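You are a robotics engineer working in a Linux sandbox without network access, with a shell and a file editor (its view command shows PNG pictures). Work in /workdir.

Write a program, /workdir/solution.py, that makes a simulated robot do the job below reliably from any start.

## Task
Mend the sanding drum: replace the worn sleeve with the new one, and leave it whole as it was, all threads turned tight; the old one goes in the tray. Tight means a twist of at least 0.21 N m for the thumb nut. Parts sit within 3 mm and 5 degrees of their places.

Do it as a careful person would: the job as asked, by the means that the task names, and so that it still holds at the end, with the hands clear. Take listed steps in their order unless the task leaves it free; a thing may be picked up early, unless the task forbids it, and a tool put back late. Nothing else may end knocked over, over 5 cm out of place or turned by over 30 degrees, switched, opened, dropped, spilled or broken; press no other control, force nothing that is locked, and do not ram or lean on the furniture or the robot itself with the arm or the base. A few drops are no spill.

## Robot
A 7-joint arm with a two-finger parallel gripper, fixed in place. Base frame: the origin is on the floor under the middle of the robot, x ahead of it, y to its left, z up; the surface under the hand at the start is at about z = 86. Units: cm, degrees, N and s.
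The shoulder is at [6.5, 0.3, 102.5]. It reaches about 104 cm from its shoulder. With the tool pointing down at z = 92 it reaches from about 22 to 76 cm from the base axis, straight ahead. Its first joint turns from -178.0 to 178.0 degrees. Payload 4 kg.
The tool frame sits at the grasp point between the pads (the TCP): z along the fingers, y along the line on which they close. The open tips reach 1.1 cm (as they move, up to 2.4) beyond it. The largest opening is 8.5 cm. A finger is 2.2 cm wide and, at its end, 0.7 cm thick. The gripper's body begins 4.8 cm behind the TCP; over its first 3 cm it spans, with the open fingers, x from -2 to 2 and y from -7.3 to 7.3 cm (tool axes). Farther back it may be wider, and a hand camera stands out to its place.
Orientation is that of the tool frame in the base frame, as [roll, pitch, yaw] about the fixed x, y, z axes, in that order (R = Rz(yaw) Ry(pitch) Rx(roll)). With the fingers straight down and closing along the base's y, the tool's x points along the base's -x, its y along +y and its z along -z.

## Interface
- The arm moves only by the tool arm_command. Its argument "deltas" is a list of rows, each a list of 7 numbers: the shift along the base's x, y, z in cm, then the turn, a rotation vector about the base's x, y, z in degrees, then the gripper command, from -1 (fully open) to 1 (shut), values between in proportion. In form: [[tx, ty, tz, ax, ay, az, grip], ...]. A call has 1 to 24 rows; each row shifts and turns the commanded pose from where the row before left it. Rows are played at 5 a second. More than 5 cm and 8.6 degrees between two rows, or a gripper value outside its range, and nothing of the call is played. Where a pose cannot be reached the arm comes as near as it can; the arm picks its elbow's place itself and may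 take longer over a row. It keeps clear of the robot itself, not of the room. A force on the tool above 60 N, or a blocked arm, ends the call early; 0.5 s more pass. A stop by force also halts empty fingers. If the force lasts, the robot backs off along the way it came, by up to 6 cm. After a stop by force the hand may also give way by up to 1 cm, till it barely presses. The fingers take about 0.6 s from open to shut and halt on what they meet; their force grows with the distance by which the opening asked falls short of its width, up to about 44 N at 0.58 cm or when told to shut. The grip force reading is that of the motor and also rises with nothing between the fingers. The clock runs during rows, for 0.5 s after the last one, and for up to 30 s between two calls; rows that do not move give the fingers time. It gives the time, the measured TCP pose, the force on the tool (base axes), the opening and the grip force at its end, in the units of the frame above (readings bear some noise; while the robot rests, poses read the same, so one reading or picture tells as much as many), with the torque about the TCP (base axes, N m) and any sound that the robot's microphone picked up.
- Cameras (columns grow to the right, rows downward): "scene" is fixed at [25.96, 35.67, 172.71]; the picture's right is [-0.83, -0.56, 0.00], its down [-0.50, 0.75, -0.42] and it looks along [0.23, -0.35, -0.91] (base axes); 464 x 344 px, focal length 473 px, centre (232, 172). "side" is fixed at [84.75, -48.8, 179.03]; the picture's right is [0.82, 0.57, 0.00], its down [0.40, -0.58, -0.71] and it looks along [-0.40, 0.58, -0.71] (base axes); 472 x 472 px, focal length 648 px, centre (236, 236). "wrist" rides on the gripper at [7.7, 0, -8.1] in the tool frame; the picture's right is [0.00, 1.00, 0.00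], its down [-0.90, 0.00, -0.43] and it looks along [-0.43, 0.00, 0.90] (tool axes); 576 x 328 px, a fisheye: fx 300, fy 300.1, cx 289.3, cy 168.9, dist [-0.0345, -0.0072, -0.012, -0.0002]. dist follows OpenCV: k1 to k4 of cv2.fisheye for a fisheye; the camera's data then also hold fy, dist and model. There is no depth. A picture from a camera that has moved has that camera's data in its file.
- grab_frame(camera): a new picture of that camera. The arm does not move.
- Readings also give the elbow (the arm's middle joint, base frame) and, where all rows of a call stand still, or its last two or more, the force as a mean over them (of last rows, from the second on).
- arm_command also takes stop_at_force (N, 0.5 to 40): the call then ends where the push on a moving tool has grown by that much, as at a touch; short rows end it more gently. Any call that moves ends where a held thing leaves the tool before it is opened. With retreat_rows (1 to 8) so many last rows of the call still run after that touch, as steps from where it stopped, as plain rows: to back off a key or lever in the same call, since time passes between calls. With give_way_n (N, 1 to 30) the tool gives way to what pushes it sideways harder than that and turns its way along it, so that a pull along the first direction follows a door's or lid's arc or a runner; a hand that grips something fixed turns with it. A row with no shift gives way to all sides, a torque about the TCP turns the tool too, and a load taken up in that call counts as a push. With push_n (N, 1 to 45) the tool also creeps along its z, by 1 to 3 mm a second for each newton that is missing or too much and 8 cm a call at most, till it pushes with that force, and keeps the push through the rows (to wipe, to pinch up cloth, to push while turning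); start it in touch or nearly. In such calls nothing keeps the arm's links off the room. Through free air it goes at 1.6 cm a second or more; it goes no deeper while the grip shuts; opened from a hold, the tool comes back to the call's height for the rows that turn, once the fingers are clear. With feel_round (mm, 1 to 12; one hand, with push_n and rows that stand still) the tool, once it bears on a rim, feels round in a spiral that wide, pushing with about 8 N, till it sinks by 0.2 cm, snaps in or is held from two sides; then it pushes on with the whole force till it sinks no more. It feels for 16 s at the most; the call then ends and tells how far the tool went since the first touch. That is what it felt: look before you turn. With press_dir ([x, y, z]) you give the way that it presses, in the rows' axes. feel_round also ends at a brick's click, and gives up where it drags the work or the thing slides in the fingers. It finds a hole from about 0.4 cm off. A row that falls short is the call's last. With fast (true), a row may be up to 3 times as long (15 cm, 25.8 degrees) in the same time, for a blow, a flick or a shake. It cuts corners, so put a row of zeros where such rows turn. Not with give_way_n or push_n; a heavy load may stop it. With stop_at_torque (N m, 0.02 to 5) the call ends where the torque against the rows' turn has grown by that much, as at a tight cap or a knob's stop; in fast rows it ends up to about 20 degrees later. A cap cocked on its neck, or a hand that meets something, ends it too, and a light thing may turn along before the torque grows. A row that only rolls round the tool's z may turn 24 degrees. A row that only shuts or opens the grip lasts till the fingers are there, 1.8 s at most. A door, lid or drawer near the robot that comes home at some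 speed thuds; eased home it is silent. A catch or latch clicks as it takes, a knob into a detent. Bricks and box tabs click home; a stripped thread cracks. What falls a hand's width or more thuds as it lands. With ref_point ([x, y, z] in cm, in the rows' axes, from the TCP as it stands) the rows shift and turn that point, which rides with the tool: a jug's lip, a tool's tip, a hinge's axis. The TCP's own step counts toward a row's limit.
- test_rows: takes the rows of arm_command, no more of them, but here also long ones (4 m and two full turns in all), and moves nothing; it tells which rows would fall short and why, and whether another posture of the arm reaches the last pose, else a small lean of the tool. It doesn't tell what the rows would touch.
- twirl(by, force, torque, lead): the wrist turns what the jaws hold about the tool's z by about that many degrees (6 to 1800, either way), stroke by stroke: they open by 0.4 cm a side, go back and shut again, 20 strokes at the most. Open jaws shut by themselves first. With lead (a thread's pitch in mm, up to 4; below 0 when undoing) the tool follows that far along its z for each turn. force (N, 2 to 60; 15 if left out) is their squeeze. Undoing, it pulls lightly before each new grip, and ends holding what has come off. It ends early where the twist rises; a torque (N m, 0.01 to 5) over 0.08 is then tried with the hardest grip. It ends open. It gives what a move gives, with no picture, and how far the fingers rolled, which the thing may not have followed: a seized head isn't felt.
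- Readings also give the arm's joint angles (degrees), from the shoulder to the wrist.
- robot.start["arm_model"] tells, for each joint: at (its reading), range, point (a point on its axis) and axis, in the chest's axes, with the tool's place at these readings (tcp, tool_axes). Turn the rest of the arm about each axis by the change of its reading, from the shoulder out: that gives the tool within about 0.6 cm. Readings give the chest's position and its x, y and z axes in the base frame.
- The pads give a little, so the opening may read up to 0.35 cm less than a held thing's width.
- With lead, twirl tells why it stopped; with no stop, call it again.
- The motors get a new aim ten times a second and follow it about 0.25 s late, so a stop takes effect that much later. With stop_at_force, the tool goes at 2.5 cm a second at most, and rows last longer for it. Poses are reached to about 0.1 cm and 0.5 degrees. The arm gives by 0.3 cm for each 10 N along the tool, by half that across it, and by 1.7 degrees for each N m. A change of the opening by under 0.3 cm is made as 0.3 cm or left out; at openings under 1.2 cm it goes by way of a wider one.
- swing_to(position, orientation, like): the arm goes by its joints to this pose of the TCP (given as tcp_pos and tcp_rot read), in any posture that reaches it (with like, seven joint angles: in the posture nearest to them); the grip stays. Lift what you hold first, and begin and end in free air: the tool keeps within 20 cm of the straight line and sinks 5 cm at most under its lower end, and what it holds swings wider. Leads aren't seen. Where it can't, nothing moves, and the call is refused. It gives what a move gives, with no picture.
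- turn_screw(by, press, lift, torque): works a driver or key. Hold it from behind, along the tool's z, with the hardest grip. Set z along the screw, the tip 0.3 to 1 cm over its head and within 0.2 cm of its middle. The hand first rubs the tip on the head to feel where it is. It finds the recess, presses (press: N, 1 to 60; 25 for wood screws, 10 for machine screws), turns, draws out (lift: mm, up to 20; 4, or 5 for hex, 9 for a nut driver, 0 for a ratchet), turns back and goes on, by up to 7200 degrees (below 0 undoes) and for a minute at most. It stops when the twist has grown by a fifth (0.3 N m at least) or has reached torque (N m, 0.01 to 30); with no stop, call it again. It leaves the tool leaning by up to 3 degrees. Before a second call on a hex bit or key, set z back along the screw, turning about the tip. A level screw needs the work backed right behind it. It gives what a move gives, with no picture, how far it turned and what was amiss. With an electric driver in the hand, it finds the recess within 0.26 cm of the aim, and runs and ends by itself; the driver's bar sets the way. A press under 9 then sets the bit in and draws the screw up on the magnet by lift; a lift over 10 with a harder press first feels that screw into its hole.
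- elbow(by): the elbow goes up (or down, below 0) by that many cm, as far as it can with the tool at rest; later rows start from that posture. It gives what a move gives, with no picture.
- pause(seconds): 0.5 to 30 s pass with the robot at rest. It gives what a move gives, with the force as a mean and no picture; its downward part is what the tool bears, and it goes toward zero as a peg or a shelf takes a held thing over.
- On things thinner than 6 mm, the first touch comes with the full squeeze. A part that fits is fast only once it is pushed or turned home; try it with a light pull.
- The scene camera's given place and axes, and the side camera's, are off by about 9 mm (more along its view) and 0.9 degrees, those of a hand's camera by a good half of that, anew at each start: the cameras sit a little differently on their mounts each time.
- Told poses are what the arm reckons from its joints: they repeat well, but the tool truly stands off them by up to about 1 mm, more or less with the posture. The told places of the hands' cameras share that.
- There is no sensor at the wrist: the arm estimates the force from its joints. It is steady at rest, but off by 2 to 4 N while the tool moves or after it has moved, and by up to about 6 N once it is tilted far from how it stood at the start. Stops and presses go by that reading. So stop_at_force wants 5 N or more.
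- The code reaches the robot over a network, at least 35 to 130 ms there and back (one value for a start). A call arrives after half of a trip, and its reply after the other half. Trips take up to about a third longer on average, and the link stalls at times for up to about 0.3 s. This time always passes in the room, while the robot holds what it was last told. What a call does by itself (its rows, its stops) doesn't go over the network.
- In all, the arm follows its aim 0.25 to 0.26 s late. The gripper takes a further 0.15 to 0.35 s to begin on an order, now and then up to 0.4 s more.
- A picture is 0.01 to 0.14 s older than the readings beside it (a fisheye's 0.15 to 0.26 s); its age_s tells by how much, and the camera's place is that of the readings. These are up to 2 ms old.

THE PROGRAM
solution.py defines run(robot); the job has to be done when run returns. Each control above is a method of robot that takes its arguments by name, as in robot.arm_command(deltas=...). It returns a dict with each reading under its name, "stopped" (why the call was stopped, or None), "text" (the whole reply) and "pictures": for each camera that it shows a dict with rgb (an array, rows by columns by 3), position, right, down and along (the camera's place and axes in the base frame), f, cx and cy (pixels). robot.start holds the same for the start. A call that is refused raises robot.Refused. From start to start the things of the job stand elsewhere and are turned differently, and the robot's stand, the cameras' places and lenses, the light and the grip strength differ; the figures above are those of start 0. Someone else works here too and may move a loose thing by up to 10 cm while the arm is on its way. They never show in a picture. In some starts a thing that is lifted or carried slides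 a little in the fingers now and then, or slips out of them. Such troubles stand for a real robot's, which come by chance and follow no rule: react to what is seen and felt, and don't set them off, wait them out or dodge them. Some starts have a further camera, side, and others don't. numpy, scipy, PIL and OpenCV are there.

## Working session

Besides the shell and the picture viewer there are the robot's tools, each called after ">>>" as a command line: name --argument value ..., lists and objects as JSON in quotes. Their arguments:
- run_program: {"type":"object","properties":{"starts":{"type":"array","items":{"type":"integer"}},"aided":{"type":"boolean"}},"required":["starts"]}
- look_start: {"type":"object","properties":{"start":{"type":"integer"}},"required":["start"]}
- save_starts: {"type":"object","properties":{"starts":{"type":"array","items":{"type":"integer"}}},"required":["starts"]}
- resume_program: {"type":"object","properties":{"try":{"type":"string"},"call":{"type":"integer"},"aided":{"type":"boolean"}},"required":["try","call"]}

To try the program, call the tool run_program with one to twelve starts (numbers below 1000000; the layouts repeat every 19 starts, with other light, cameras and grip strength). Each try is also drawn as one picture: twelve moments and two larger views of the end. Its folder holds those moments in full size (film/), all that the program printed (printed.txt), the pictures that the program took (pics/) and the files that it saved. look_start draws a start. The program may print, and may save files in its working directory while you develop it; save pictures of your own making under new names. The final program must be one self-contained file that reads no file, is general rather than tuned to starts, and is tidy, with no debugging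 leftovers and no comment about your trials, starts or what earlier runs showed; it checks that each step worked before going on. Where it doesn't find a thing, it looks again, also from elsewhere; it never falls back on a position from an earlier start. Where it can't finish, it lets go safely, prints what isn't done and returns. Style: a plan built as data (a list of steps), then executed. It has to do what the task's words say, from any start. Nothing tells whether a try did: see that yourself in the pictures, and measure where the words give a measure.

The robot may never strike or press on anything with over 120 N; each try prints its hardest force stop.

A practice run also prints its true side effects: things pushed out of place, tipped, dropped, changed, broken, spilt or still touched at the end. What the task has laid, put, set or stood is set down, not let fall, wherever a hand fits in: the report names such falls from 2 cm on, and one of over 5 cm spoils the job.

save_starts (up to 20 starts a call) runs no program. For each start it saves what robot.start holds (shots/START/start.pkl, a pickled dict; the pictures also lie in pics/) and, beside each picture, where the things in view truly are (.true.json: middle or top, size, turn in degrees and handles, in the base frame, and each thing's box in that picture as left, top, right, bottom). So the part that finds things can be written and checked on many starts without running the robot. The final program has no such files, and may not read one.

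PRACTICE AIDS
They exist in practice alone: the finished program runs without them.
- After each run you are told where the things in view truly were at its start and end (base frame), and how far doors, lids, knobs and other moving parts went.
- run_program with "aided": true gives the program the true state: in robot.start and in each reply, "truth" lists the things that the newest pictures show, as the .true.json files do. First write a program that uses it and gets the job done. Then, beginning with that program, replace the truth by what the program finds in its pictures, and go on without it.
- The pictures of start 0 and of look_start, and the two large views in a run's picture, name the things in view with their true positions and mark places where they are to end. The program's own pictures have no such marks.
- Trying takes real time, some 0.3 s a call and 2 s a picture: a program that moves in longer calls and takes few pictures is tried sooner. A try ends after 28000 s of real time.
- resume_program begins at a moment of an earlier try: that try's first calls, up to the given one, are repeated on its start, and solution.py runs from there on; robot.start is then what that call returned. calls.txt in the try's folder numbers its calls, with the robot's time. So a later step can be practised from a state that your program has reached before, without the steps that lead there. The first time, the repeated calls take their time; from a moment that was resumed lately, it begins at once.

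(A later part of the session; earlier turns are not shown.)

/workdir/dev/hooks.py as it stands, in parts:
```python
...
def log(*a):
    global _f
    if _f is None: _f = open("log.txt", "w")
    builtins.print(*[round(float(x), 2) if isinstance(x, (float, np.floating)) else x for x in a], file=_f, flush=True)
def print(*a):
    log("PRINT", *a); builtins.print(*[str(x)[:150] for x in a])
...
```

>>> run_program --starts '[0,1,2,5,6,7,8,9]' --aided true

```text
start 0: the program ran to its end; ended at 2225 s after 911 calls; force stops 0; side effects: none; picture: runs/013_start0/film.png
truly, at the start (base frame, cm): new sleeve middle [58.3, 21.5, 88.5], turned -117.0 degrees; pressure plate middle [52.4, 8.0, 95.6], turned -90.0 degrees; blue collar middle [52.4, 8.0, 96.8], turned -90.0 degrees; thumb nut middle [52.4, 8.0, 98.3], turned -90.0 degrees; worn sleeve middle [52.4, 8.0, 92.5], turned -90.0 degrees; drum scrap top [45.7, 23.3, 86.4], turned -92.0 degrees; tray middle [45.7, 23.3, 87.2], turned -92.0 degrees; vice jaw middle [38.4, -15.0, 93.0], slid to 0.0 (shut 0.0, open 8.0); vice screw bar middle [30.9, -15.0, 90.6], turned to 0.0 degrees (shut 0.0, open 200.0); pencil middle [65.5, 23.0, 86.4], turned -85.0 degrees
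truly, at the end (base frame, cm): new sleeve middle [52.4, 8.0, 92.5], turned -151.0 degrees; pressure plate middle [52.4, 8.0, 95.6], turned -101.0 degrees; blue collar middle [52.5, 8.0, 96.8], turned -8.0 degrees; thumb nut middle [52.4, 8.0, 98.4], turned 175.0 degrees; worn sleeve middle [46.1, 23.3, 88.9], turned -70.0 degrees; drum scrap top [45.7, 23.3, 86.4], turned -92.0 degrees; tray middle [45.7, 23.3, 87.2], turned -92.0 degrees; open wax tin middle [70.0, 0.0, 87.1], turned -90.0 degrees; pencil middle [65.5, 23.0, 86.4], turned -85.0 degrees; vice jaw middle [38.4, -15.0, 93.0], slid to 0.0 (shut 0.0, open 8.0); sander switch middle [84.5, 5.0, 91.5], turned to -10.0 degrees (shut -10.0, open 10.0); vice screw bar middle [30.9, -15.0, 90.6], turned to 0.0 degrees (shut 0.0, open 200.0); sanding disc middle [87.6, 19.0, 99.0], turned to 0.0 degrees (shut 0.0, open 360.0); pine offcut middle [67.0, 40.0, 87.0], turned -80.0 degrees; finishing sponge middle [73.0, -23.0, 87.6]; wooden mallet middle [81.0, -8.0, 89.0], turned 2.0 degrees
truly, parts that move: vice jaw slides from 0 (shut) to 80 (open) mm: 0 at the start, 0 to 0 on the way, 0 at the end; vice screw bar turns from 0 (shut) to 200 (open) degrees: 0 at the start, 0 to 0 on the way, 0 at the end; sanding disc turns from 0 (shut) to 360 (open) degrees: 0 at the start, 0 to 0 on the way, 0 at the end; sander switch turns from -10 (shut) to 10 (open) degrees: -10 at the start, -10 to -10 on the way, -10 at the end
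take off the thumb nut: the arm did not arrive (out of reach)
screw the thumb nut tight: the thumb nut is not screwed home
screw the thumb nut tight: the thumb nut is not screwed home
screw the thumb nut tight: the thumb nut does not come off
screw the thumb nut tight: the arm did not arrive (out of reach)
Not done: screw the thumb nut tight; stand clear

start 1: the program ran to its end; ended at 1145 s after 532 calls; force stops 0; side effects: none; picture: runs/013_start1/film.png
truly, at the start (base frame, cm): new sleeve middle [57.6, 21.3, 88.5], turned -60.0 degrees; pressure plate middle [52.4, 13.0, 95.6], turned -90.0 degrees; blue collar middle [52.4, 13.0, 96.8], turned -90.0 degrees; thumb nut middle [52.4, 13.0, 98.3], turned -90.0 degrees; worn sleeve middle [52.4, 13.0, 92.5], turned -90.0 degrees; drum scrap top [44.8, 22.4, 86.4], turned -89.0 degrees; tray middle [44.8, 22.4, 87.2], turned -89.0 degrees; pencil middle [65.5, 28.0, 86.4], turned -85.0 degrees; vice jaw middle [38.4, -10.0, 93.0], slid to 0.0 (shut 0.0, open 8.0); vice screw bar middle [30.9, -10.0, 90.6], turned to 0.0 degrees (shut 0.0, open 200.0)
truly, at the end (base frame, cm): new sleeve middle [52.4, 13.0, 92.5], turned -53.0 degrees; pressure plate middle [52.4, 13.0, 95.6], turned -112.0 degrees; blue collar middle [52.4, 13.0, 96.8], turned -89.0 degrees; thumb nut middle [52.4, 13.0, 98.3], turned -60.0 degrees; worn sleeve middle [44.8, 22.3, 88.9], turned -75.0 degrees; drum scrap top [44.8, 22.4, 86.4], turned -89.0 degrees; tray middle [44.8, 22.4, 87.2], turned -89.0 degrees; vice jaw middle [38.4, -10.0, 93.0], slid to 0.0 (shut 0.0, open 8.0); open wax tin middle [70.0, 5.0, 87.1], turned -90.0 degrees; pencil middle [65.5, 28.0, 86.4], turned -85.0 degrees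; vice screw bar middle [30.9, -10.0, 90.6], turned to 0.0 degrees (shut 0.0, open 200.0); sander switch middle [84.5, 10.0, 91.5], turned to -10.0 degrees (shut -10.0, open 10.0); sanding disc middle [87.6, 24.0, 99.0], turned to 0.0 degrees (shut 0.0, open 360.0)
truly, parts that move: vice jaw slides from 0 (shut) to 80 (open) mm: 0 at the start, 0 to 0 on the way, 0 at the end; vice screw bar turns from 0 (shut) to 200 (open) degrees: 0 at the start, 0 to 0 on the way, 0 at the end; sander switch turns from -10 (shut) to 10 (open) degrees: -10 at the start, -10 to -10 on the way, -10 at the end; sanding disc turns from 0 (shut) to 360 (open) degrees: 0 at the start, 0 to 0 on the way, 0 at the end
take off the blue collar: the arm did not arrive (stopped in row 24: the held thing left the tool; the commanded pose is now the measured one)
take off the blue collar: the blue collar has slipped out of the fingers
screw the thumb nut tight: the arm did not arrive (out of reach)
screw the thumb nut tight: the arm did not arrive (out of reach)
The drum is mended.

start 2: the program ran to its end; ended at 1610 s after 716 calls; force stops 0; side effects: none; picture: runs/013_start2/film.png
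truly, at the start (base frame, cm): new sleeve middle [54.1, 12.4, 88.5], turned 177.0 degrees; pressure plate middle [62.4, 3.0, 95.6], turned -90.0 degrees; blue collar middle [62.4, 3.0, 96.8], turned -90.0 degrees; thumb nut middle [62.4, 3.0, 98.3], turned -90.0 degrees; worn sleeve middle [62.4, 3.0, 92.5], turned -90.0 degrees; drum scrap top [65.7, 17.9, 86.4], turned -67.0 degrees; vice jaw middle [48.4, -20.0, 93.0], slid to 0.0 (shut 0.0, open 8.0); vice screw bar middle [40.9, -20.0, 90.6], turned to 0.0 degrees (shut 0.0, open 200.0); tray middle [65.7, 17.9, 87.2], turned -67.0 degrees
truly, at the end (base frame, cm): new sleeve middle [62.4, 3.0, 92.5], turned -170.0 degrees; pressure plate middle [62.5, 3.0, 95.6], turned -94.0 degrees; blue collar middle [62.4, 3.0, 96.8], turned -112.0 degrees; thumb nut middle [62.4, 3.0, 98.3], turned -134.0 degrees; worn sleeve middle [65.8, 17.9, 88.9], turned -76.0 degrees; drum scrap top [65.7, 17.9, 86.4], turned -67.0 degrees; tray middle [65.7, 17.9, 87.2], turned -67.0 degrees; vice jaw middle [48.4, -20.0, 93.0], slid to 0.0 (shut 0.0, open 8.0); open wax tin middle [80.0, -5.0, 87.1], turned -90.0 degrees; pencil middle [75.5, 18.0, 86.4], turned -85.0 degrees; vice screw bar middle [40.9, -20.0, 90.6], turned to 0.0 degrees (shut 0.0, open 200.0); sander switch middle [94.5, 0.0, 91.5], turned to -10.0 degrees (shut -10.0, open 10.0); sanding disc middle [97.6, 14.0, 99.0], turned to 0.0 degrees (shut 0.0, open 360.0)
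truly, parts that move: vice jaw slides from 0 (shut) to 80 (open) mm: 0 at the start, 0 to 0 on the way, 0 at the end; vice screw bar turns from 0 (shut) to 200 (open) degrees: 0 at the start, 0 to 0 on the way, 0 at the end; sanding disc turns from 0 (shut) to 360 (open) degrees: 0 at the start, 0 to 0 on the way, 0 at the end; sander switch turns from -10 (shut) to 10 (open) degrees: -10 at the start, -10 to -10 on the way, -10 at the end
take off the thumb nut: the arm did not arrive (out of reach)
screw the thumb nut tight: the thumb nut is not screwed home
screw the thumb nut tight: the thumb nut does not come off
The drum is mended.

start 5: the program ran to its end; ended at 2756 s after 1107 calls; force stops 0; side effects: none; picture: runs/013_start5/film.png
truly, at the start (base frame, cm): new sleeve middle [72.7, 21.0, 88.5], turned 167.0 degrees; pressure plate middle [67.4, 3.0, 95.6], turned -90.0 degrees; blue collar middle [67.4, 3.0, 96.8], turned -90.0 degrees; thumb nut middle [67.4, 3.0, 98.3], turned -90.0 degrees; worn sleeve middle [67.4, 3.0, 92.5], turned -90.0 degrees; drum scrap top [60.4, 14.9, 86.4], turned -97.0 degrees; tray middle [60.4, 14.9, 87.2], turned -97.0 degrees
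truly, at the end (base frame, cm): new sleeve middle [67.4, 2.9, 92.5], turned 153.0 degrees; pressure plate middle [67.4, 3.0, 95.6], turned -109.0 degrees; blue collar middle [67.4, 3.0, 96.8], turned -62.0 degrees; thumb nut middle [67.4, 3.0, 98.3], turned -169.0 degrees; worn sleeve middle [60.3, 15.0, 88.9], turned -78.0 degrees; drum scrap top [60.4, 14.9, 86.4], turned -97.0 degrees; tray middle [60.4, 14.9, 87.2], turned -97.0 degrees; open wax tin middle [85.0, -5.0, 87.1], turned -90.0 degrees; pencil middle [80.5, 18.0, 86.4], turned -85.0 degrees; vice jaw middle [53.4, -20.0, 93.0], slid to 0.0 (shut 0.0, open 8.0); vice screw bar middle [45.9, -20.0, 90.6], turned to 0.0 degrees (shut 0.0, open 200.0); sander switch middle [99.5, 0.0, 91.5], turned to -10.0 degrees (shut -10.0, open 10.0); sanding disc middle [102.6, 14.0, 99.0], turned to 0.0 degrees (shut 0.0, open 360.0); pine offcut middle [82.0, 35.0, 87.0], turned -80.0 degrees; finishing sponge middle [88.0, -28.0, 87.6]; wooden mallet middle [96.0, -13.0, 89.0], turned 2.0 degrees
truly, parts that move: vice jaw slides from 0 (shut) to 80 (open) mm: 0 at the start, 0 to 0 on the way, 0 at the end; vice screw bar turns from 0 (shut) to 200 (open) degrees: 0 at the start, 0 to 0 on the way, 0 at the end; sanding disc turns from 0 (shut) to 360 (open) degrees: 0 at the start, 0 to 0 on the way, 0 at the end; sander switch turns from -10 (shut) to 10 (open) degrees: -10 at the start, -10 to -10 on the way, -10 at the end
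screw the thumb nut tight: the thumb nut is not screwed home
screw the thumb nut tight: the thumb nut is not screwed home
screw the thumb nut tight: the thumb nut does not come off
screw the thumb nut tight: the thumb nut is not screwed home
Not done: screw the thumb nut tight; stand clear

start 6: the program ran to its end; ended at 263 s after 129 calls; force stops 0; side effects: none; picture: runs/013_start6/film.png
truly, at the start (base frame, cm): new sleeve middle [71.8, 17.2, 88.5], turned 67.0 degrees; pressure plate middle [67.4, -2.0, 95.6], turned -90.0 degrees; blue collar middle [67.4, -2.0, 96.8], turned -90.0 degrees; thumb nut middle [67.4, -2.0, 98.3], turned -90.0 degrees; worn sleeve middle [67.4, -2.0, 92.5], turned -90.0 degrees; drum scrap top [59.2, 12.5, 86.4], turned -90.0 degrees; vice screw bar middle [45.9, -25.0, 90.6], turned to 0.0 degrees (shut 0.0, open 200.0); vice jaw middle [53.4, -25.0, 93.0], slid to 0.0 (shut 0.0, open 8.0)
truly, at the end (base frame, cm): new sleeve middle [71.8, 17.2, 88.5], turned 67.0 degrees; pressure plate middle [67.4, -2.0, 95.6], turned -90.0 degrees; blue collar middle [63.1, -1.7, 89.3], turned -72.0 degrees; thumb nut middle [58.8, 25.0, 86.9], turned 175.0 degrees; worn sleeve middle [67.4, -2.0, 92.5], turned -90.0 degrees; drum scrap top [59.2, 12.5, 86.4], turned -90.0 degrees; tray middle [59.2, 12.5, 87.2], turned -90.0 degrees; vice jaw middle [53.4, -25.0, 93.0], slid to 0.0 (shut 0.0, open 8.0); open wax tin middle [85.0, -10.0, 87.1], turned -90.0 degrees; pencil middle [80.5, 13.0, 86.4], turned -85.0 degrees; vice screw bar middle [45.9, -25.0, 90.6], turned to 0.0 degrees (shut 0.0, open 200.0); sander switch middle [99.5, -5.0, 91.5], turned to -10.0 degrees (shut -10.0, open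 10.0); sanding disc middle [102.6, 9.0, 99.0], turned to 0.0 degrees (shut 0.0, open 360.0)
truly, parts that move: vice screw bar turns from 0 (shut) to 200 (open) degrees: 0 at the start, 0 to 0 on the way, 0 at the end; vice jaw slides from 0 (shut) to 80 (open) mm: 0 at the start, 0 to 0 on the way, 0 at the end; sanding disc turns from 0 (shut) to 360 (open) degrees: 0 at the start, 0 to 0 on the way, 0 at the end; sander switch turns from -10 (shut) to 10 (open) degrees: -10 at the start, -10 to -10 on the way, -10 at the end
take off the thumb nut: the arm did not arrive (out of reach)
take off the blue collar: there is no room for the hand at the blue collar
take off the blue collar: the blue collar has slipped out of the fingers
take off the blue collar: there is no room for the hand at the blue collar
take off the blue collar: there is no room for the hand at the blue collar
Not done: take off the blue collar; take off the pressure plate; put the worn sleeve in the tray; put on the new sleeve; put back the pressure plate;

start 7: the program ran to its end; ended at 532 s after 264 calls; force stops 0; side effects: none; picture: runs/013_start7/film.png
truly, at the start (base frame, cm): new sleeve middle [62.7, 20.8, 88.5], turned 180.0 degrees; pressure plate middle [57.4, 8.0, 95.6], turned -90.0 degrees; blue collar middle [57.4, 8.0, 96.8], turned -90.0 degrees; thumb nut middle [57.4, 8.0, 98.3], turned -90.0 degrees; worn sleeve middle [57.4, 8.0, 92.5], turned -90.0 degrees; drum scrap top [50.9, 22.8, 86.4], turned -75.0 degrees; tray middle [50.9, 22.8, 87.2], turned -75.0 degrees; vice jaw middle [43.4, -15.0, 93.0], slid to 0.0 (shut 0.0, open 8.0); vice screw bar middle [35.9, -15.0, 90.6], turned to 0.0 degrees (shut 0.0, open 200.0)
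truly, at the end (base frame, cm): new sleeve middle [57.4, 8.0, 92.5], turned -162.0 degrees; pressure plate middle [57.4, 8.0, 95.6], turned -105.0 degrees; blue collar middle [49.4, -1.8, 86.5], turned -155.0 degrees; thumb nut middle [62.1, -6.5, 86.9], turned 8.0 degrees; worn sleeve middle [51.0, 22.8, 88.9], turned -72.0 degrees; drum scrap top [50.9, 22.8, 86.4], turned -75.0 degrees; vice jaw middle [43.4, -15.0, 93.0], slid to 0.0 (shut 0.0, open 8.0); vice screw bar middle [35.9, -15.0, 90.6], turned to 0.0 degrees (shut 0.0, open 200.0); tray middle [50.9, 22.8, 87.2], turned -75.0 degrees; open wax tin middle [75.0, 0.0, 87.1], turned -90.0 degrees; pencil middle [70.5, 23.0, 86.4], turned -85.0 degrees; finishing sponge middle [78.0, -23.0, 87.6]; wooden mallet middle [86.0, -8.0, 89.0], turned 2.0 degrees
truly, parts that move: vice jaw slides from 0 (shut) to 80 (open) mm: 0 at the start, 0 to 0 on the way, 0 at the end; vice screw bar turns from 0 (shut) to 200 (open) degrees: 0 at the start, 0 to 0 on the way, 0 at the end; sanding disc turns from 0 (shut) to 360 (open) degrees: 0 at the start, 0 to 0 on the way, 0 at the end; sander switch turns from -10 (shut) to 10 (open) degrees: -10 at the start, -10 to -10 on the way, -10 at the end
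take off the thumb nut: the arm did not arrive (out of reach)
put back the blue collar: the blue collar is no longer where it was
put back the blue collar: something is in the way
put back the blue collar: something is in the way
put back the blue collar: something is in the way
Not done: put back the blue collar; screw the thumb nut tight; stand clear

start 8: the program ran to its end; ended at 303 s after 142 calls; force stops 0; side effects: none; picture: runs/013_start8/film.png
truly, at the start (base frame, cm): new sleeve middle [72.9, 23.9, 88.5], turned 24.0 degrees; pressure plate middle [67.4, 13.0, 95.6], turned -90.0 degrees; blue collar middle [67.4, 13.0, 96.8], turned -90.0 degrees; thumb nut middle [67.4, 13.0, 98.3], turned -90.0 degrees; worn sleeve middle [67.4, 13.0, 92.5], turned -90.0 degrees; drum scrap top [61.6, 28.7, 86.4], turned -79.0 degrees
truly, at the end (base frame, cm): new sleeve middle [72.9, 23.9, 88.5], turned 24.0 degrees; pressure plate middle [67.4, 13.0, 95.6], turned -90.0 degrees; blue collar middle [58.8, 7.0, 86.5], turned -110.0 degrees; thumb nut middle [69.4, 1.5, 86.9], turned 31.0 degrees; worn sleeve middle [67.4, 13.0, 92.5], turned -90.0 degrees; drum scrap top [61.6, 28.7, 86.4], turned -79.0 degrees; vice jaw middle [53.4, -10.0, 93.0], slid to 0.0 (shut 0.0, open 8.0); tray middle [61.6, 28.7, 87.2], turned -79.0 degrees; vice screw bar middle [45.9, -10.0, 90.6], turned to 0.0 degrees (shut 0.0, open 200.0); open wax tin middle [85.0, 5.0, 87.1], turned -90.0 degrees; pencil middle [80.5, 28.0, 86.4], turned -85.0 degrees; sander switch middle [99.5, 10.0, 91.5], turned to -10.0 degrees (shut -10.0, open 10.0); sanding disc middle [102.6, 24.0, 99.0], turned to 0.0 degrees (shut 0.0, open 360.0)
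truly, parts that move: vice jaw slides from 0 (shut) to 80 (open) mm: 0 at the start, 0 to 0 on the way, 0 at the end; vice screw bar turns from 0 (shut) to 200 (open) degrees: 0 at the start, 0 to 0 on the way, 0 at the end; sander switch turns from -10 (shut) to 10 (open) degrees: -10 at the start, -10 to -10 on the way, -10 at the end; sanding disc turns from 0 (shut) to 360 (open) degrees: 0 at the start, 0 to 0 on the way, 0 at the end
take off the thumb nut: the arm did not arrive (out of reach)
take off the pressure plate: there is no free place on the bench
take off the pressure plate: there is no free place on the bench
take off the pressure plate: there is no free place on the bench
take off the pressure plate: there is no free place on the bench
Not done: take off the pressure plate; put the worn sleeve in the tray; put on the new sleeve; put back the pressure plate; put back the blue collar;

start 9: the program ran to its end; ended at 1002 s after 482 calls; force stops 0; side effects: none; picture: runs/013_start9/film.png
truly, at the start (base frame, cm): new sleeve middle [58.9, 13.2, 88.5], turned 64.0 degrees; pressure plate middle [52.4, 3.0, 95.6], turned -90.0 degrees; blue collar middle [52.4, 3.0, 96.8], turned -90.0 degrees; thumb nut middle [52.4, 3.0, 98.3], turned -90.0 degrees; worn sleeve middle [52.4, 3.0, 92.5], turned -90.0 degrees; drum scrap top [47.4, 12.7, 86.4], turned -95.0 degrees; tray middle [47.4, 12.7, 87.2], turned -95.0 degrees; vice jaw middle [38.4, -20.0, 93.0], slid to 0.0 (shut 0.0, open 8.0); vice screw bar middle [30.9, -20.0, 90.6], turned to 0.0 degrees (shut 0.0, open 200.0)
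truly, at the end (base frame, cm): new sleeve middle [52.4, 3.0, 92.5], turned 69.0 degrees; pressure plate middle [52.5, 3.0, 95.6], turned -91.0 degrees; blue collar middle [52.5, 3.0, 96.8], turned -108.0 degrees; thumb nut middle [52.4, 3.0, 98.9], turned 79.0 degrees; worn sleeve middle [47.3, 12.8, 88.9], turned -32.0 degrees; drum scrap top [47.4, 12.7, 86.4], turned -95.0 degrees; tray middle [47.4, 12.7, 87.2], turned -95.0 degrees; open wax tin middle [70.0, -5.0, 87.1], turned -90.0 degrees; pencil middle [65.5, 18.0, 86.4], turned -85.0 degrees; vice jaw middle [38.4, -20.0, 93.0], slid to 0.0 (shut 0.0, open 8.0); vice screw bar middle [30.9, -20.0, 90.6], turned to 0.0 degrees (shut 0.0, open 200.0); sander switch middle [84.5, 0.0, 91.5], turned to -10.0 degrees (shut -10.0, open 10.0); sanding disc middle [87.6, 14.0, 99.0], turned to 0.0 degrees (shut 0.0, open 360.0); pine offcut middle [67.0, 35.0, 87.0], turned -80.0 degrees; finishing sponge middle [73.0, -28.0, 87.6]; wooden mallet middle [81.0, -13.0, 89.0], turned 2.0 degrees
truly, parts that move: vice jaw slides from 0 (shut) to 80 (open) mm: 0 at the start, 0 to 0 on the way, 0 at the end; vice screw bar turns from 0 (shut) to 200 (open) degrees: 0 at the start, 0 to 0 on the way, 0 at the end; sanding disc turns from 0 (shut) to 360 (open) degrees: 0 at the start, 0 to 0 on the way, 0 at the end; sander switch turns from -10 (shut) to 10 (open) degrees: -10 at the start, -10 to -10 on the way, -10 at the end
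take off the thumb nut: the arm did not arrive (out of reach)
screw the thumb nut tight: the thumb nut is no longer where it was
screw the thumb nut tight: the arm did not arrive (out of reach)
screw the thumb nut tight: the arm did not arrive (out of reach)
screw the thumb nut tight: the arm did not arrive (out of reach)
Not done: screw the thumb nut tight; stand clear
```

```bash
cd /workdir; cat > dev/ctx.sh <<'EOF'
#!/bin/bash
# ctx.sh run pattern before after [nth] [keep]
d=$(ls -d /workdir/runs/$1* | head -1)
n=$(grep -n "$2" $d/log.txt | sed -n "${5:-1}p" | cut -d: -f1)
sed -n "$((n-$3)),$((n+$4))p" $d/log.txt | /workdir/dev/short.py ${6:-thu}
EOF
cat > dev/short.py <<'EOF'
#!/usr/bin/env python3
import sys,re
keep=sys.argv[1].split(',')
for l in sys.stdin:
    l=l.rstrip()
    for k in ('new','pre','blu','thu','wor'):
        if k not in keep: l=re.sub(k+r' \[[^]]*\] \d+( y-?\d+)? ?','',l)
    l=re.sub(r' j3/7 .* el [\d.]+','',l); l=re.sub(r' t [\d.]+','',l); l=re.sub(r' wall \d+','',l)
    for a,b in (("arm_c ",""),("'stop_at_force': ","saf"),("'stop_at_torque': ","sat"),("stopped in row","row"),("; the commanded pose is now the measured one",""),("the torque grew by the amount asked","TORQUE"),(", ",","),("  "," "),("-179.","-9."),("179.","9."),("180.0","0")): l=l.replace(a,b)
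    print(l[:200])
EOF
chmod +x dev/ctx.sh dev/short.py; dev/ctx.sh 013_start0 "PRINT" 12 2; echo; dev/ctx.sh 013_start9 "PRINT" 9 0 3
```

```text
 #39 [52.49,7.85,100.13] [9.9,0.1,129.8] F [-0.2,-0.3,-0.4] Tz -0.05 gap 4.25 0.0
 #40 [52.36,8.21,100.3] [9.9,0.1,129.8] F [1.5,-1.0,-0.2] Tz 0.02 gap 4.25 0.0
 #41 [52.37,8.26,100.27] [-9.6,0.0,-110.2] F [0.2,1.6,0.5] Tz 0.02 gap 4.25 0.1
 #42 [52.46,8.21,100.32] [-9.5,0.0,-110.2] F [2.2,0.3,0.9] Tz 0.07 gap 3.04 36.4
 #43 [52.54,7.8,100.38] [9.5,0.6,129.9] F [-2.2,-4.1,-2.9] Tz 0.03 gap 3.04 35.7
 #44 [52.54,7.8,100.38] [9.5,0.6,129.8] F [0.6,1.2,-1.2] Tz -0.1 gap 4.29 0.1
 #45 [52.31,8.45,100.36] [9.8,-0.2,129.8] F [0.3,-0.4,0.2] Tz 0.03 gap 4.29 0.0
 #46 [52.33,8.41,100.41] [-9.6,-0.6,-110.0] F [1.3,0.0,-1.3] Tz -0.11 gap 4.29 0.1
 #47 [52.5,8.34,100.46] [-9.3,-0.6,-110.0] F [2.7,-1.4,0.7] Tz -0.09 gap 3.04 35.2
 #48 [52.6,7.72,100.54] [9.5,0.8,129.3] F [3.6,-10.5,-3.2] Tz -0.08 gap 3.04 34.8
 #49 [52.6,7.72,100.55] [9.5,0.9,129.6] F [-0.4,-0.1,-0.2] Tz -0.07 gap 4.29 0.0
 #50 [52.2,8.75,100.35] [9.4,-0.1,129.6] F [0.2,-1.5,0.6] Tz 0.03 gap 4.29 0.1
PRINT take off the thumb nut: the arm did not arrive (out of reach)
> set_aside thumb nut
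 #51 [52.16,8.73,105.23] [9.4,-0.1,129.6] F [-0.2,-0.4,-1.8] Tz -0.21 gap 4.29 0.0

 #349 [52.58,2.68,100.45] [9.6,-0.9,124.3] F [4.3,0.1,1.4] Tz -0.08 gap 3.04 33.5
 #350 {sat0.41000000000000003} [52.53,3.19,100.35] [-0,0.9,-116.3] F [-1.4,8.6,1.7] Tz 0.09 gap 3.04 41.6
 #351 [52.53,3.19,100.35] [-0,0.9,-116.4] F [1.1,-0.7,-0.7] Tz 0.09 gap 4.23 0.1
 #352 [52.46,2.3,100.36] [-9.9,0.2,-116.4] F [1.0,1.2,-0.3] Tz 0.03 gap 4.23 0.1
 #353 [52.49,2.26,100.35] [9.9,-0.1,123.8] F [1.3,-1.0,0.1] Tz -0.1 gap 4.23 0.0
 #354 [52.72,2.45,100.42] [9.5,-0.1,123.7] F [5.9,0.4,-1.1] Tz -0.06 gap 3.13 36.7
 #355 {sat0.41000000000000003} [52.55,3.21,100.35] [-9.6,0.9,-116.3] F [-0.3,13.9,0.6] Tz 0.08 gap 3.04 34.4
 #356 [52.55,3.22,100.35] [-9.6,1.0,-116.4] F [-1.5,-0.7,0.0] Tz 0.06 gap 4.23 0.0
 #357 [52.35,1.95,100.24] [-9.5,0.3,-116.4] F [0.7,-0.4,-1.8] Tz 0.11 gap 4.23 0.0
PRINT screw the thumb nut tight: the arm did not arrive (out of reach)
```

```bash
cd /workdir && cat src/a_parts.py src/c_arm.py
```

```text
"""Mend the sanding drum: swap its worn sleeve for the new one and put it together again.

The job is the list PLAN at the end of this file. Every step looks with the hand camera, acts,
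and checks its result. Lengths are in cm, angles in degrees, forces in N, twists in N m.
"""
from dataclasses import dataclass

import cv2
import numpy as np
from scipy import ndimage
from scipy.optimize import least_squares
from scipy.spatial.transform import Rotation

# ------------------------------------------------------------------------------------ the things

UP = np.array([0.0, 0.0, 1.0])
BENCH = 86.0
SPINDLE_TOP = BENCH + 12.45
DRUM_TOP = BENCH + 9.0
TRAY_SIDE, TRAY_RIM, TRAY_FLOOR = 10.5, BENCH + 2.5, BENCH + 0.4
BLOCK_TOP = BENCH + 2.6
THREAD_START = SPINDLE_TOP - 0.3
THREAD_PITCH = 0.125
TIGHT = 0.21


@dataclass(frozen=True)
class Part:
    """A turned part: a stack of cylinders with a bore through it."""
    name: str
    tiers: tuple    # (radius, from, to) of each cylinder, measured from the foot
    bore: float     # radius of the hole
    colour: str
    seat: float     # height of the foot when the part is in place on the drum
    tips: float     # how far above the foot the fingertips end in a grip
    squeeze: float  # how much narrower than the part the fingers are told to close

    @property
    def height(self):
        return self.tiers[-1][2]

    @property
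    def radius(self):
        return max(self.tiers)[0]

    @property
    def width(self):
        """The diameter by which it is gripped."""
        return 2 * self.tiers[-1][0]


NUT = Part("thumb nut", ((0.9, 0.0, 0.7), (1.57, 0.7, 1.9)), 0.42, "brass", BENCH + 11.4, 0.3, 1.0)
COLLAR = Part("blue collar", ((1.1, 0.0, 1.1),), 0.43, "blue", BENCH + 10.3, 0.2, 1.0)
PLATE = Part("pressure plate", ((2.8, 0.0, 0.4), (1.4, 0.4, 1.3)), 0.42, "steel", BENCH + 9.0, 0.6, 1.0)
WORN = Part("worn sleeve", ((2.74, 0.0, 5.0),), 2.5, "brown", BENCH + 4.0, 3.1, 0.45)
NEW = Part("new sleeve", ((2.74, 0.0, 5.0),), 2.5, "red", BENCH + 4.0, 3.1, 0.45)


@dataclass
class Pose:
    """Where a part is: the middle of its foot, and the direction from foot to top."""
    foot: np.ndarray
    axis: np.ndarray

    @property
    def tilt(self):
        return np.degrees(np.arccos(np.clip(self.axis[2], -1, 1)))


def upright(xy, z):
    return Pose(np.array([xy[0], xy[1], z], float), UP)


def unit(v):
    return v / (np.linalg.norm(v, axis=-1, keepdims=True) + 1e-12)


def bearing(degrees):
    return np.array([np.cos(np.radians(degrees)), np.sin(np.radians(degrees)), 0.0])


class Trouble(Exception):
    """An attempt at a step did not work out."""


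# --------------------------------------------------------------------------------------- the arm

OPEN = 8.5
TRAVEL = SPINDLE_TOP + 6.8


def attitude(heading, lean):
    """The tool pointing down with its camera toward `heading`; `lean` swings the fingers toward that side."""
    return Rotation.from_euler("ZYX", [heading, -lean, 180], degrees=True)


def tip_reach(gap):
    """How far the fingertips stand beyond the TCP; they swing on their links as they close."""
    return np.sqrt(5.715 ** 2 - (gap / 2 - 0.55) ** 2) - 3.25


def hand_shape(gap):
    """Points on the outside of the fingers, the gripper's body and the camera, in tool axes."""
    half, tip = gap / 2, tip_reach(gap)
    quarter = [(1.1, half, tip), (1.1, half + 0.7, tip), (0, half + 0.7, tip), (1.1, half + 1.5, tip - 2),
               (1.6, half + 2.7, tip - 4), (0, half + 2.7, tip - 4), (2, max(5.5, half + 3.1), -4.8),
               (2, 3.5, -4.8), (2, 0, -4.8), (4, 3.5, -7.8), (4.5, 0, -7.8)]
    camera = [(x, y, -6.3) for x in (6, 8, 10) for y in (-2, 0, 2)]
    return np.array([(sx * x, sy * y, z) for x, y, z in quarter for sx in (-1, 1) for sy in (-1, 1)] + camera)


class Arm:
    """Moves to absolute poses, and keeps the newest reading."""

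    def __init__(self, robot):
        self.robot = robot
        self.mount = np.zeros(6)
        self.took(robot.start)
        self.asked_gap = self.gap
        model, chest = robot.start["arm_model"], np.array(robot.start["chest position"])
        joints = np.array(model["point"])
        self.shoulder = chest + [*joints[0, :2], joints[1, 2]]
        self.upper, self.fore = np.linalg.norm(joints[[3, 5]] - joints[[1, 3]], axis=1)
        self.hand = np.linalg.norm(model["tcp"] - joints[5])

    def took(self, reply):
        self.reply = reply
        self.place = np.array(reply["tcp_pos"], float)
        self.turn = Rotation.from_euler("xyz", reply["tcp_rot"], degrees=True)
        self.gap = reply["finger_gap"]
        self.aim = self.place, self.turn
        yaw, pitch, _ = self.turn.as_euler("ZYX", degrees=True)
        joints = reply["joint angles"]
        wound = np.degrees(np.arctan2(self.place[1], self.place[0])) + joints[6]
        self.heading, self.lean = wound + (yaw - wound + 180) % 360 - 180, -pitch
        return reply

    def azimuth(self, place):
        return np.degrees(np.arctan2(place[1] - self.shoulder[1], place[0] - self.shoulder[0]))

    def reaches(self, place, heading, lean):
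        """Whether the arm, elbow up, gets to this pose with some room left in its joints."""
        fingers = attitude(heading, lean).apply(UP)
        wrist = place - self.hand * fingers - self.shoulder
        span = np.linalg.norm(wrist)
        if not 0.45 < span / (self.upper + self.fore) < 0.985:
            return False
        dip = np.arccos((self.fore ** 2 + span ** 2 - self.upper ** 2) / (2 * self.fore * span))
        rise = np.arcsin(wrist[2] / span) - dip
        forearm = np.cos(rise) * unit(wrist * [1, 1, 0]) + np.sin(rise) * UP
        return forearm @ fingers > np.cos(np.radians(110))

    def play(self, rows, **options):
        """Plays rows of (shift, turn) with the present grip; gives why it stopped, or None."""
        grip = float(np.clip(1 - 2 * self.asked_gap / OPEN, -1, 1))
        for first in range(0, len(rows), 24):
            deltas = [[*map(float, row), grip] for row in rows[first:first + 24]]
            if self.took(self.robot.arm_command(deltas=deltas, **options))["stopped"]:
                break
        return self.reply["stopped"]

    def move(self, place=None, heading=None, lean=None, pace=3.0, rest=2, **options):
        """Goes in a straight line, `pace` cm a row, then rests. Gives why it stopped, or None."""
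        start, turn = self.aim
        place = start if place is None else np.asarray(place, float)
        begin = np.array([self.heading, self.lean])
        end = np.array([self.heading if heading is None else heading, self.lean if lean is None else lean])
        count = int(np.ceil(max(np.linalg.norm(place - start) / pace, np.linalg.norm(end - begin) / 6, 1)))
        if heading is None and lean is None:
            turns = [turn] * (count + 1)
        else:
            turns = [turn] + [attitude(*a) for a in np.linspace(begin, end, count + 1)[1:]]
        rows = [[*(place - start) / count, *(b * a.inv()).as_rotvec(degrees=True)] for a, b in zip(turns, turns[1:])]
        stopped = self.play(rows + [[0] * 6] * rest, **options)
        if not stopped and np.linalg.norm(self.place - place) < 0.5:
            self.aim = place, turns[-1]
        return stopped

    def go(self, place=None, heading=None, lean=None, pace=3.0):
        """A move through free air, which has to arrive."""
        goal = self.aim[0] if place is None else place
        stopped = self.move(place, heading, lean, pace)
        if stopped or np.linalg.norm(self.place - goal) > 0.6:
            raise Trouble(f"the arm did not arrive ({stopped or 'out of reach'})")

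    def go_exactly(self, place, heading, lean):
        """The joints stick on small shifts, so the last stretch is repeated from above till it ends on the spot."""
        self.go(place, heading, lean, pace=1.5)
        wanted = attitude(heading, lean)
        for _ in range(6):
            miss, askew = self.place - place, self.turn * wanted.inv()
            if np.linalg.norm(miss[:2]) < 0.045 and np.degrees(askew.magnitude()) < 0.5:
                return
            back = [*(-0.7 * miss * [1, 1, 0] + 0.5 * UP), *-0.7 * askew.as_rotvec(degrees=True)]
            if self.play([back, [0] * 6, [0, 0, -0.25, 0, 0, 0], [0, 0, -0.25, 0, 0, 0], [0] * 6]):
                raise Trouble(f"the arm did not arrive ({self.reply['stopped']})")
            self.aim = np.asarray(place, float), wanted

    def roll(self, heading, z=None, step=24, **options):
        """Turns the upright tool about its own axis. Gives why it stopped, or None."""
        start, turn = self.aim
        goal = start if z is None else np.array([*start[:2], z])
        count = max(int(np.ceil(abs(heading - self.heading) / step)), 1)
        square = [0, 0, 0, *(attitude(self.heading, 0) * turn.inv()).as_rotvec(degrees=True)]
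        row = np.array([*(goal - start), 0, 0, heading - self.heading]) / count
        stopped = self.play([square] + [row] * count + [[0] * 6] * 2, **options)
        if not stopped and "push_n" not in options:
            self.aim = goal, attitude(heading, 0)
        return stopped

    def lower(self, z, force=8, pace=0.5):
        """Straight down to z, or till something bears. Gives whether something did."""
        goal = np.array([*self.aim[0][:2], z])
        touched_at = None
        while self.move(goal, pace=pace, stop_at_force=force):
            if "force" not in self.reply["stopped"]:
                raise Trouble(f"the arm did not arrive ({self.reply['stopped']})")
            if touched_at is not None and touched_at - self.place[2] < 0.2:
                return True
            touched_at, pace = self.place[2], min(pace, 0.2)
        return self.place[2] > z + (0.25 if touched_at is None else 0.12)

    def rise(self, z, pace=2.0):
        if self.place[2] < z - 0.2:
            self.go([*self.aim[0][:2], z], pace=pace)

    def fingers(self, gap):
        if gap != self.asked_gap:
            aim, self.asked_gap = self.aim, gap
            if not self.play([[0] * 6] * 3) and np.linalg.norm(self.place - aim[0]) < 0.12:
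                self.aim = aim

    def swing(self, place, heading, lean):
        """Goes there by the joints, into the posture with the elbow up and the wrist unwound."""
        azimuth = self.azimuth(place)
        self.took(self.robot.swing_to(
            position=[float(v) for v in place],
            orientation=[float(v) for v in attitude(heading, lean).as_euler("xyz", degrees=True)],
            like=[float(azimuth), 20, 0, 70, 0, 70, float(heading - azimuth)]))

    def look(self):
        return View(self.robot.grab_frame(camera="wrist")["pictures"]["wrist"], self.mount)
```

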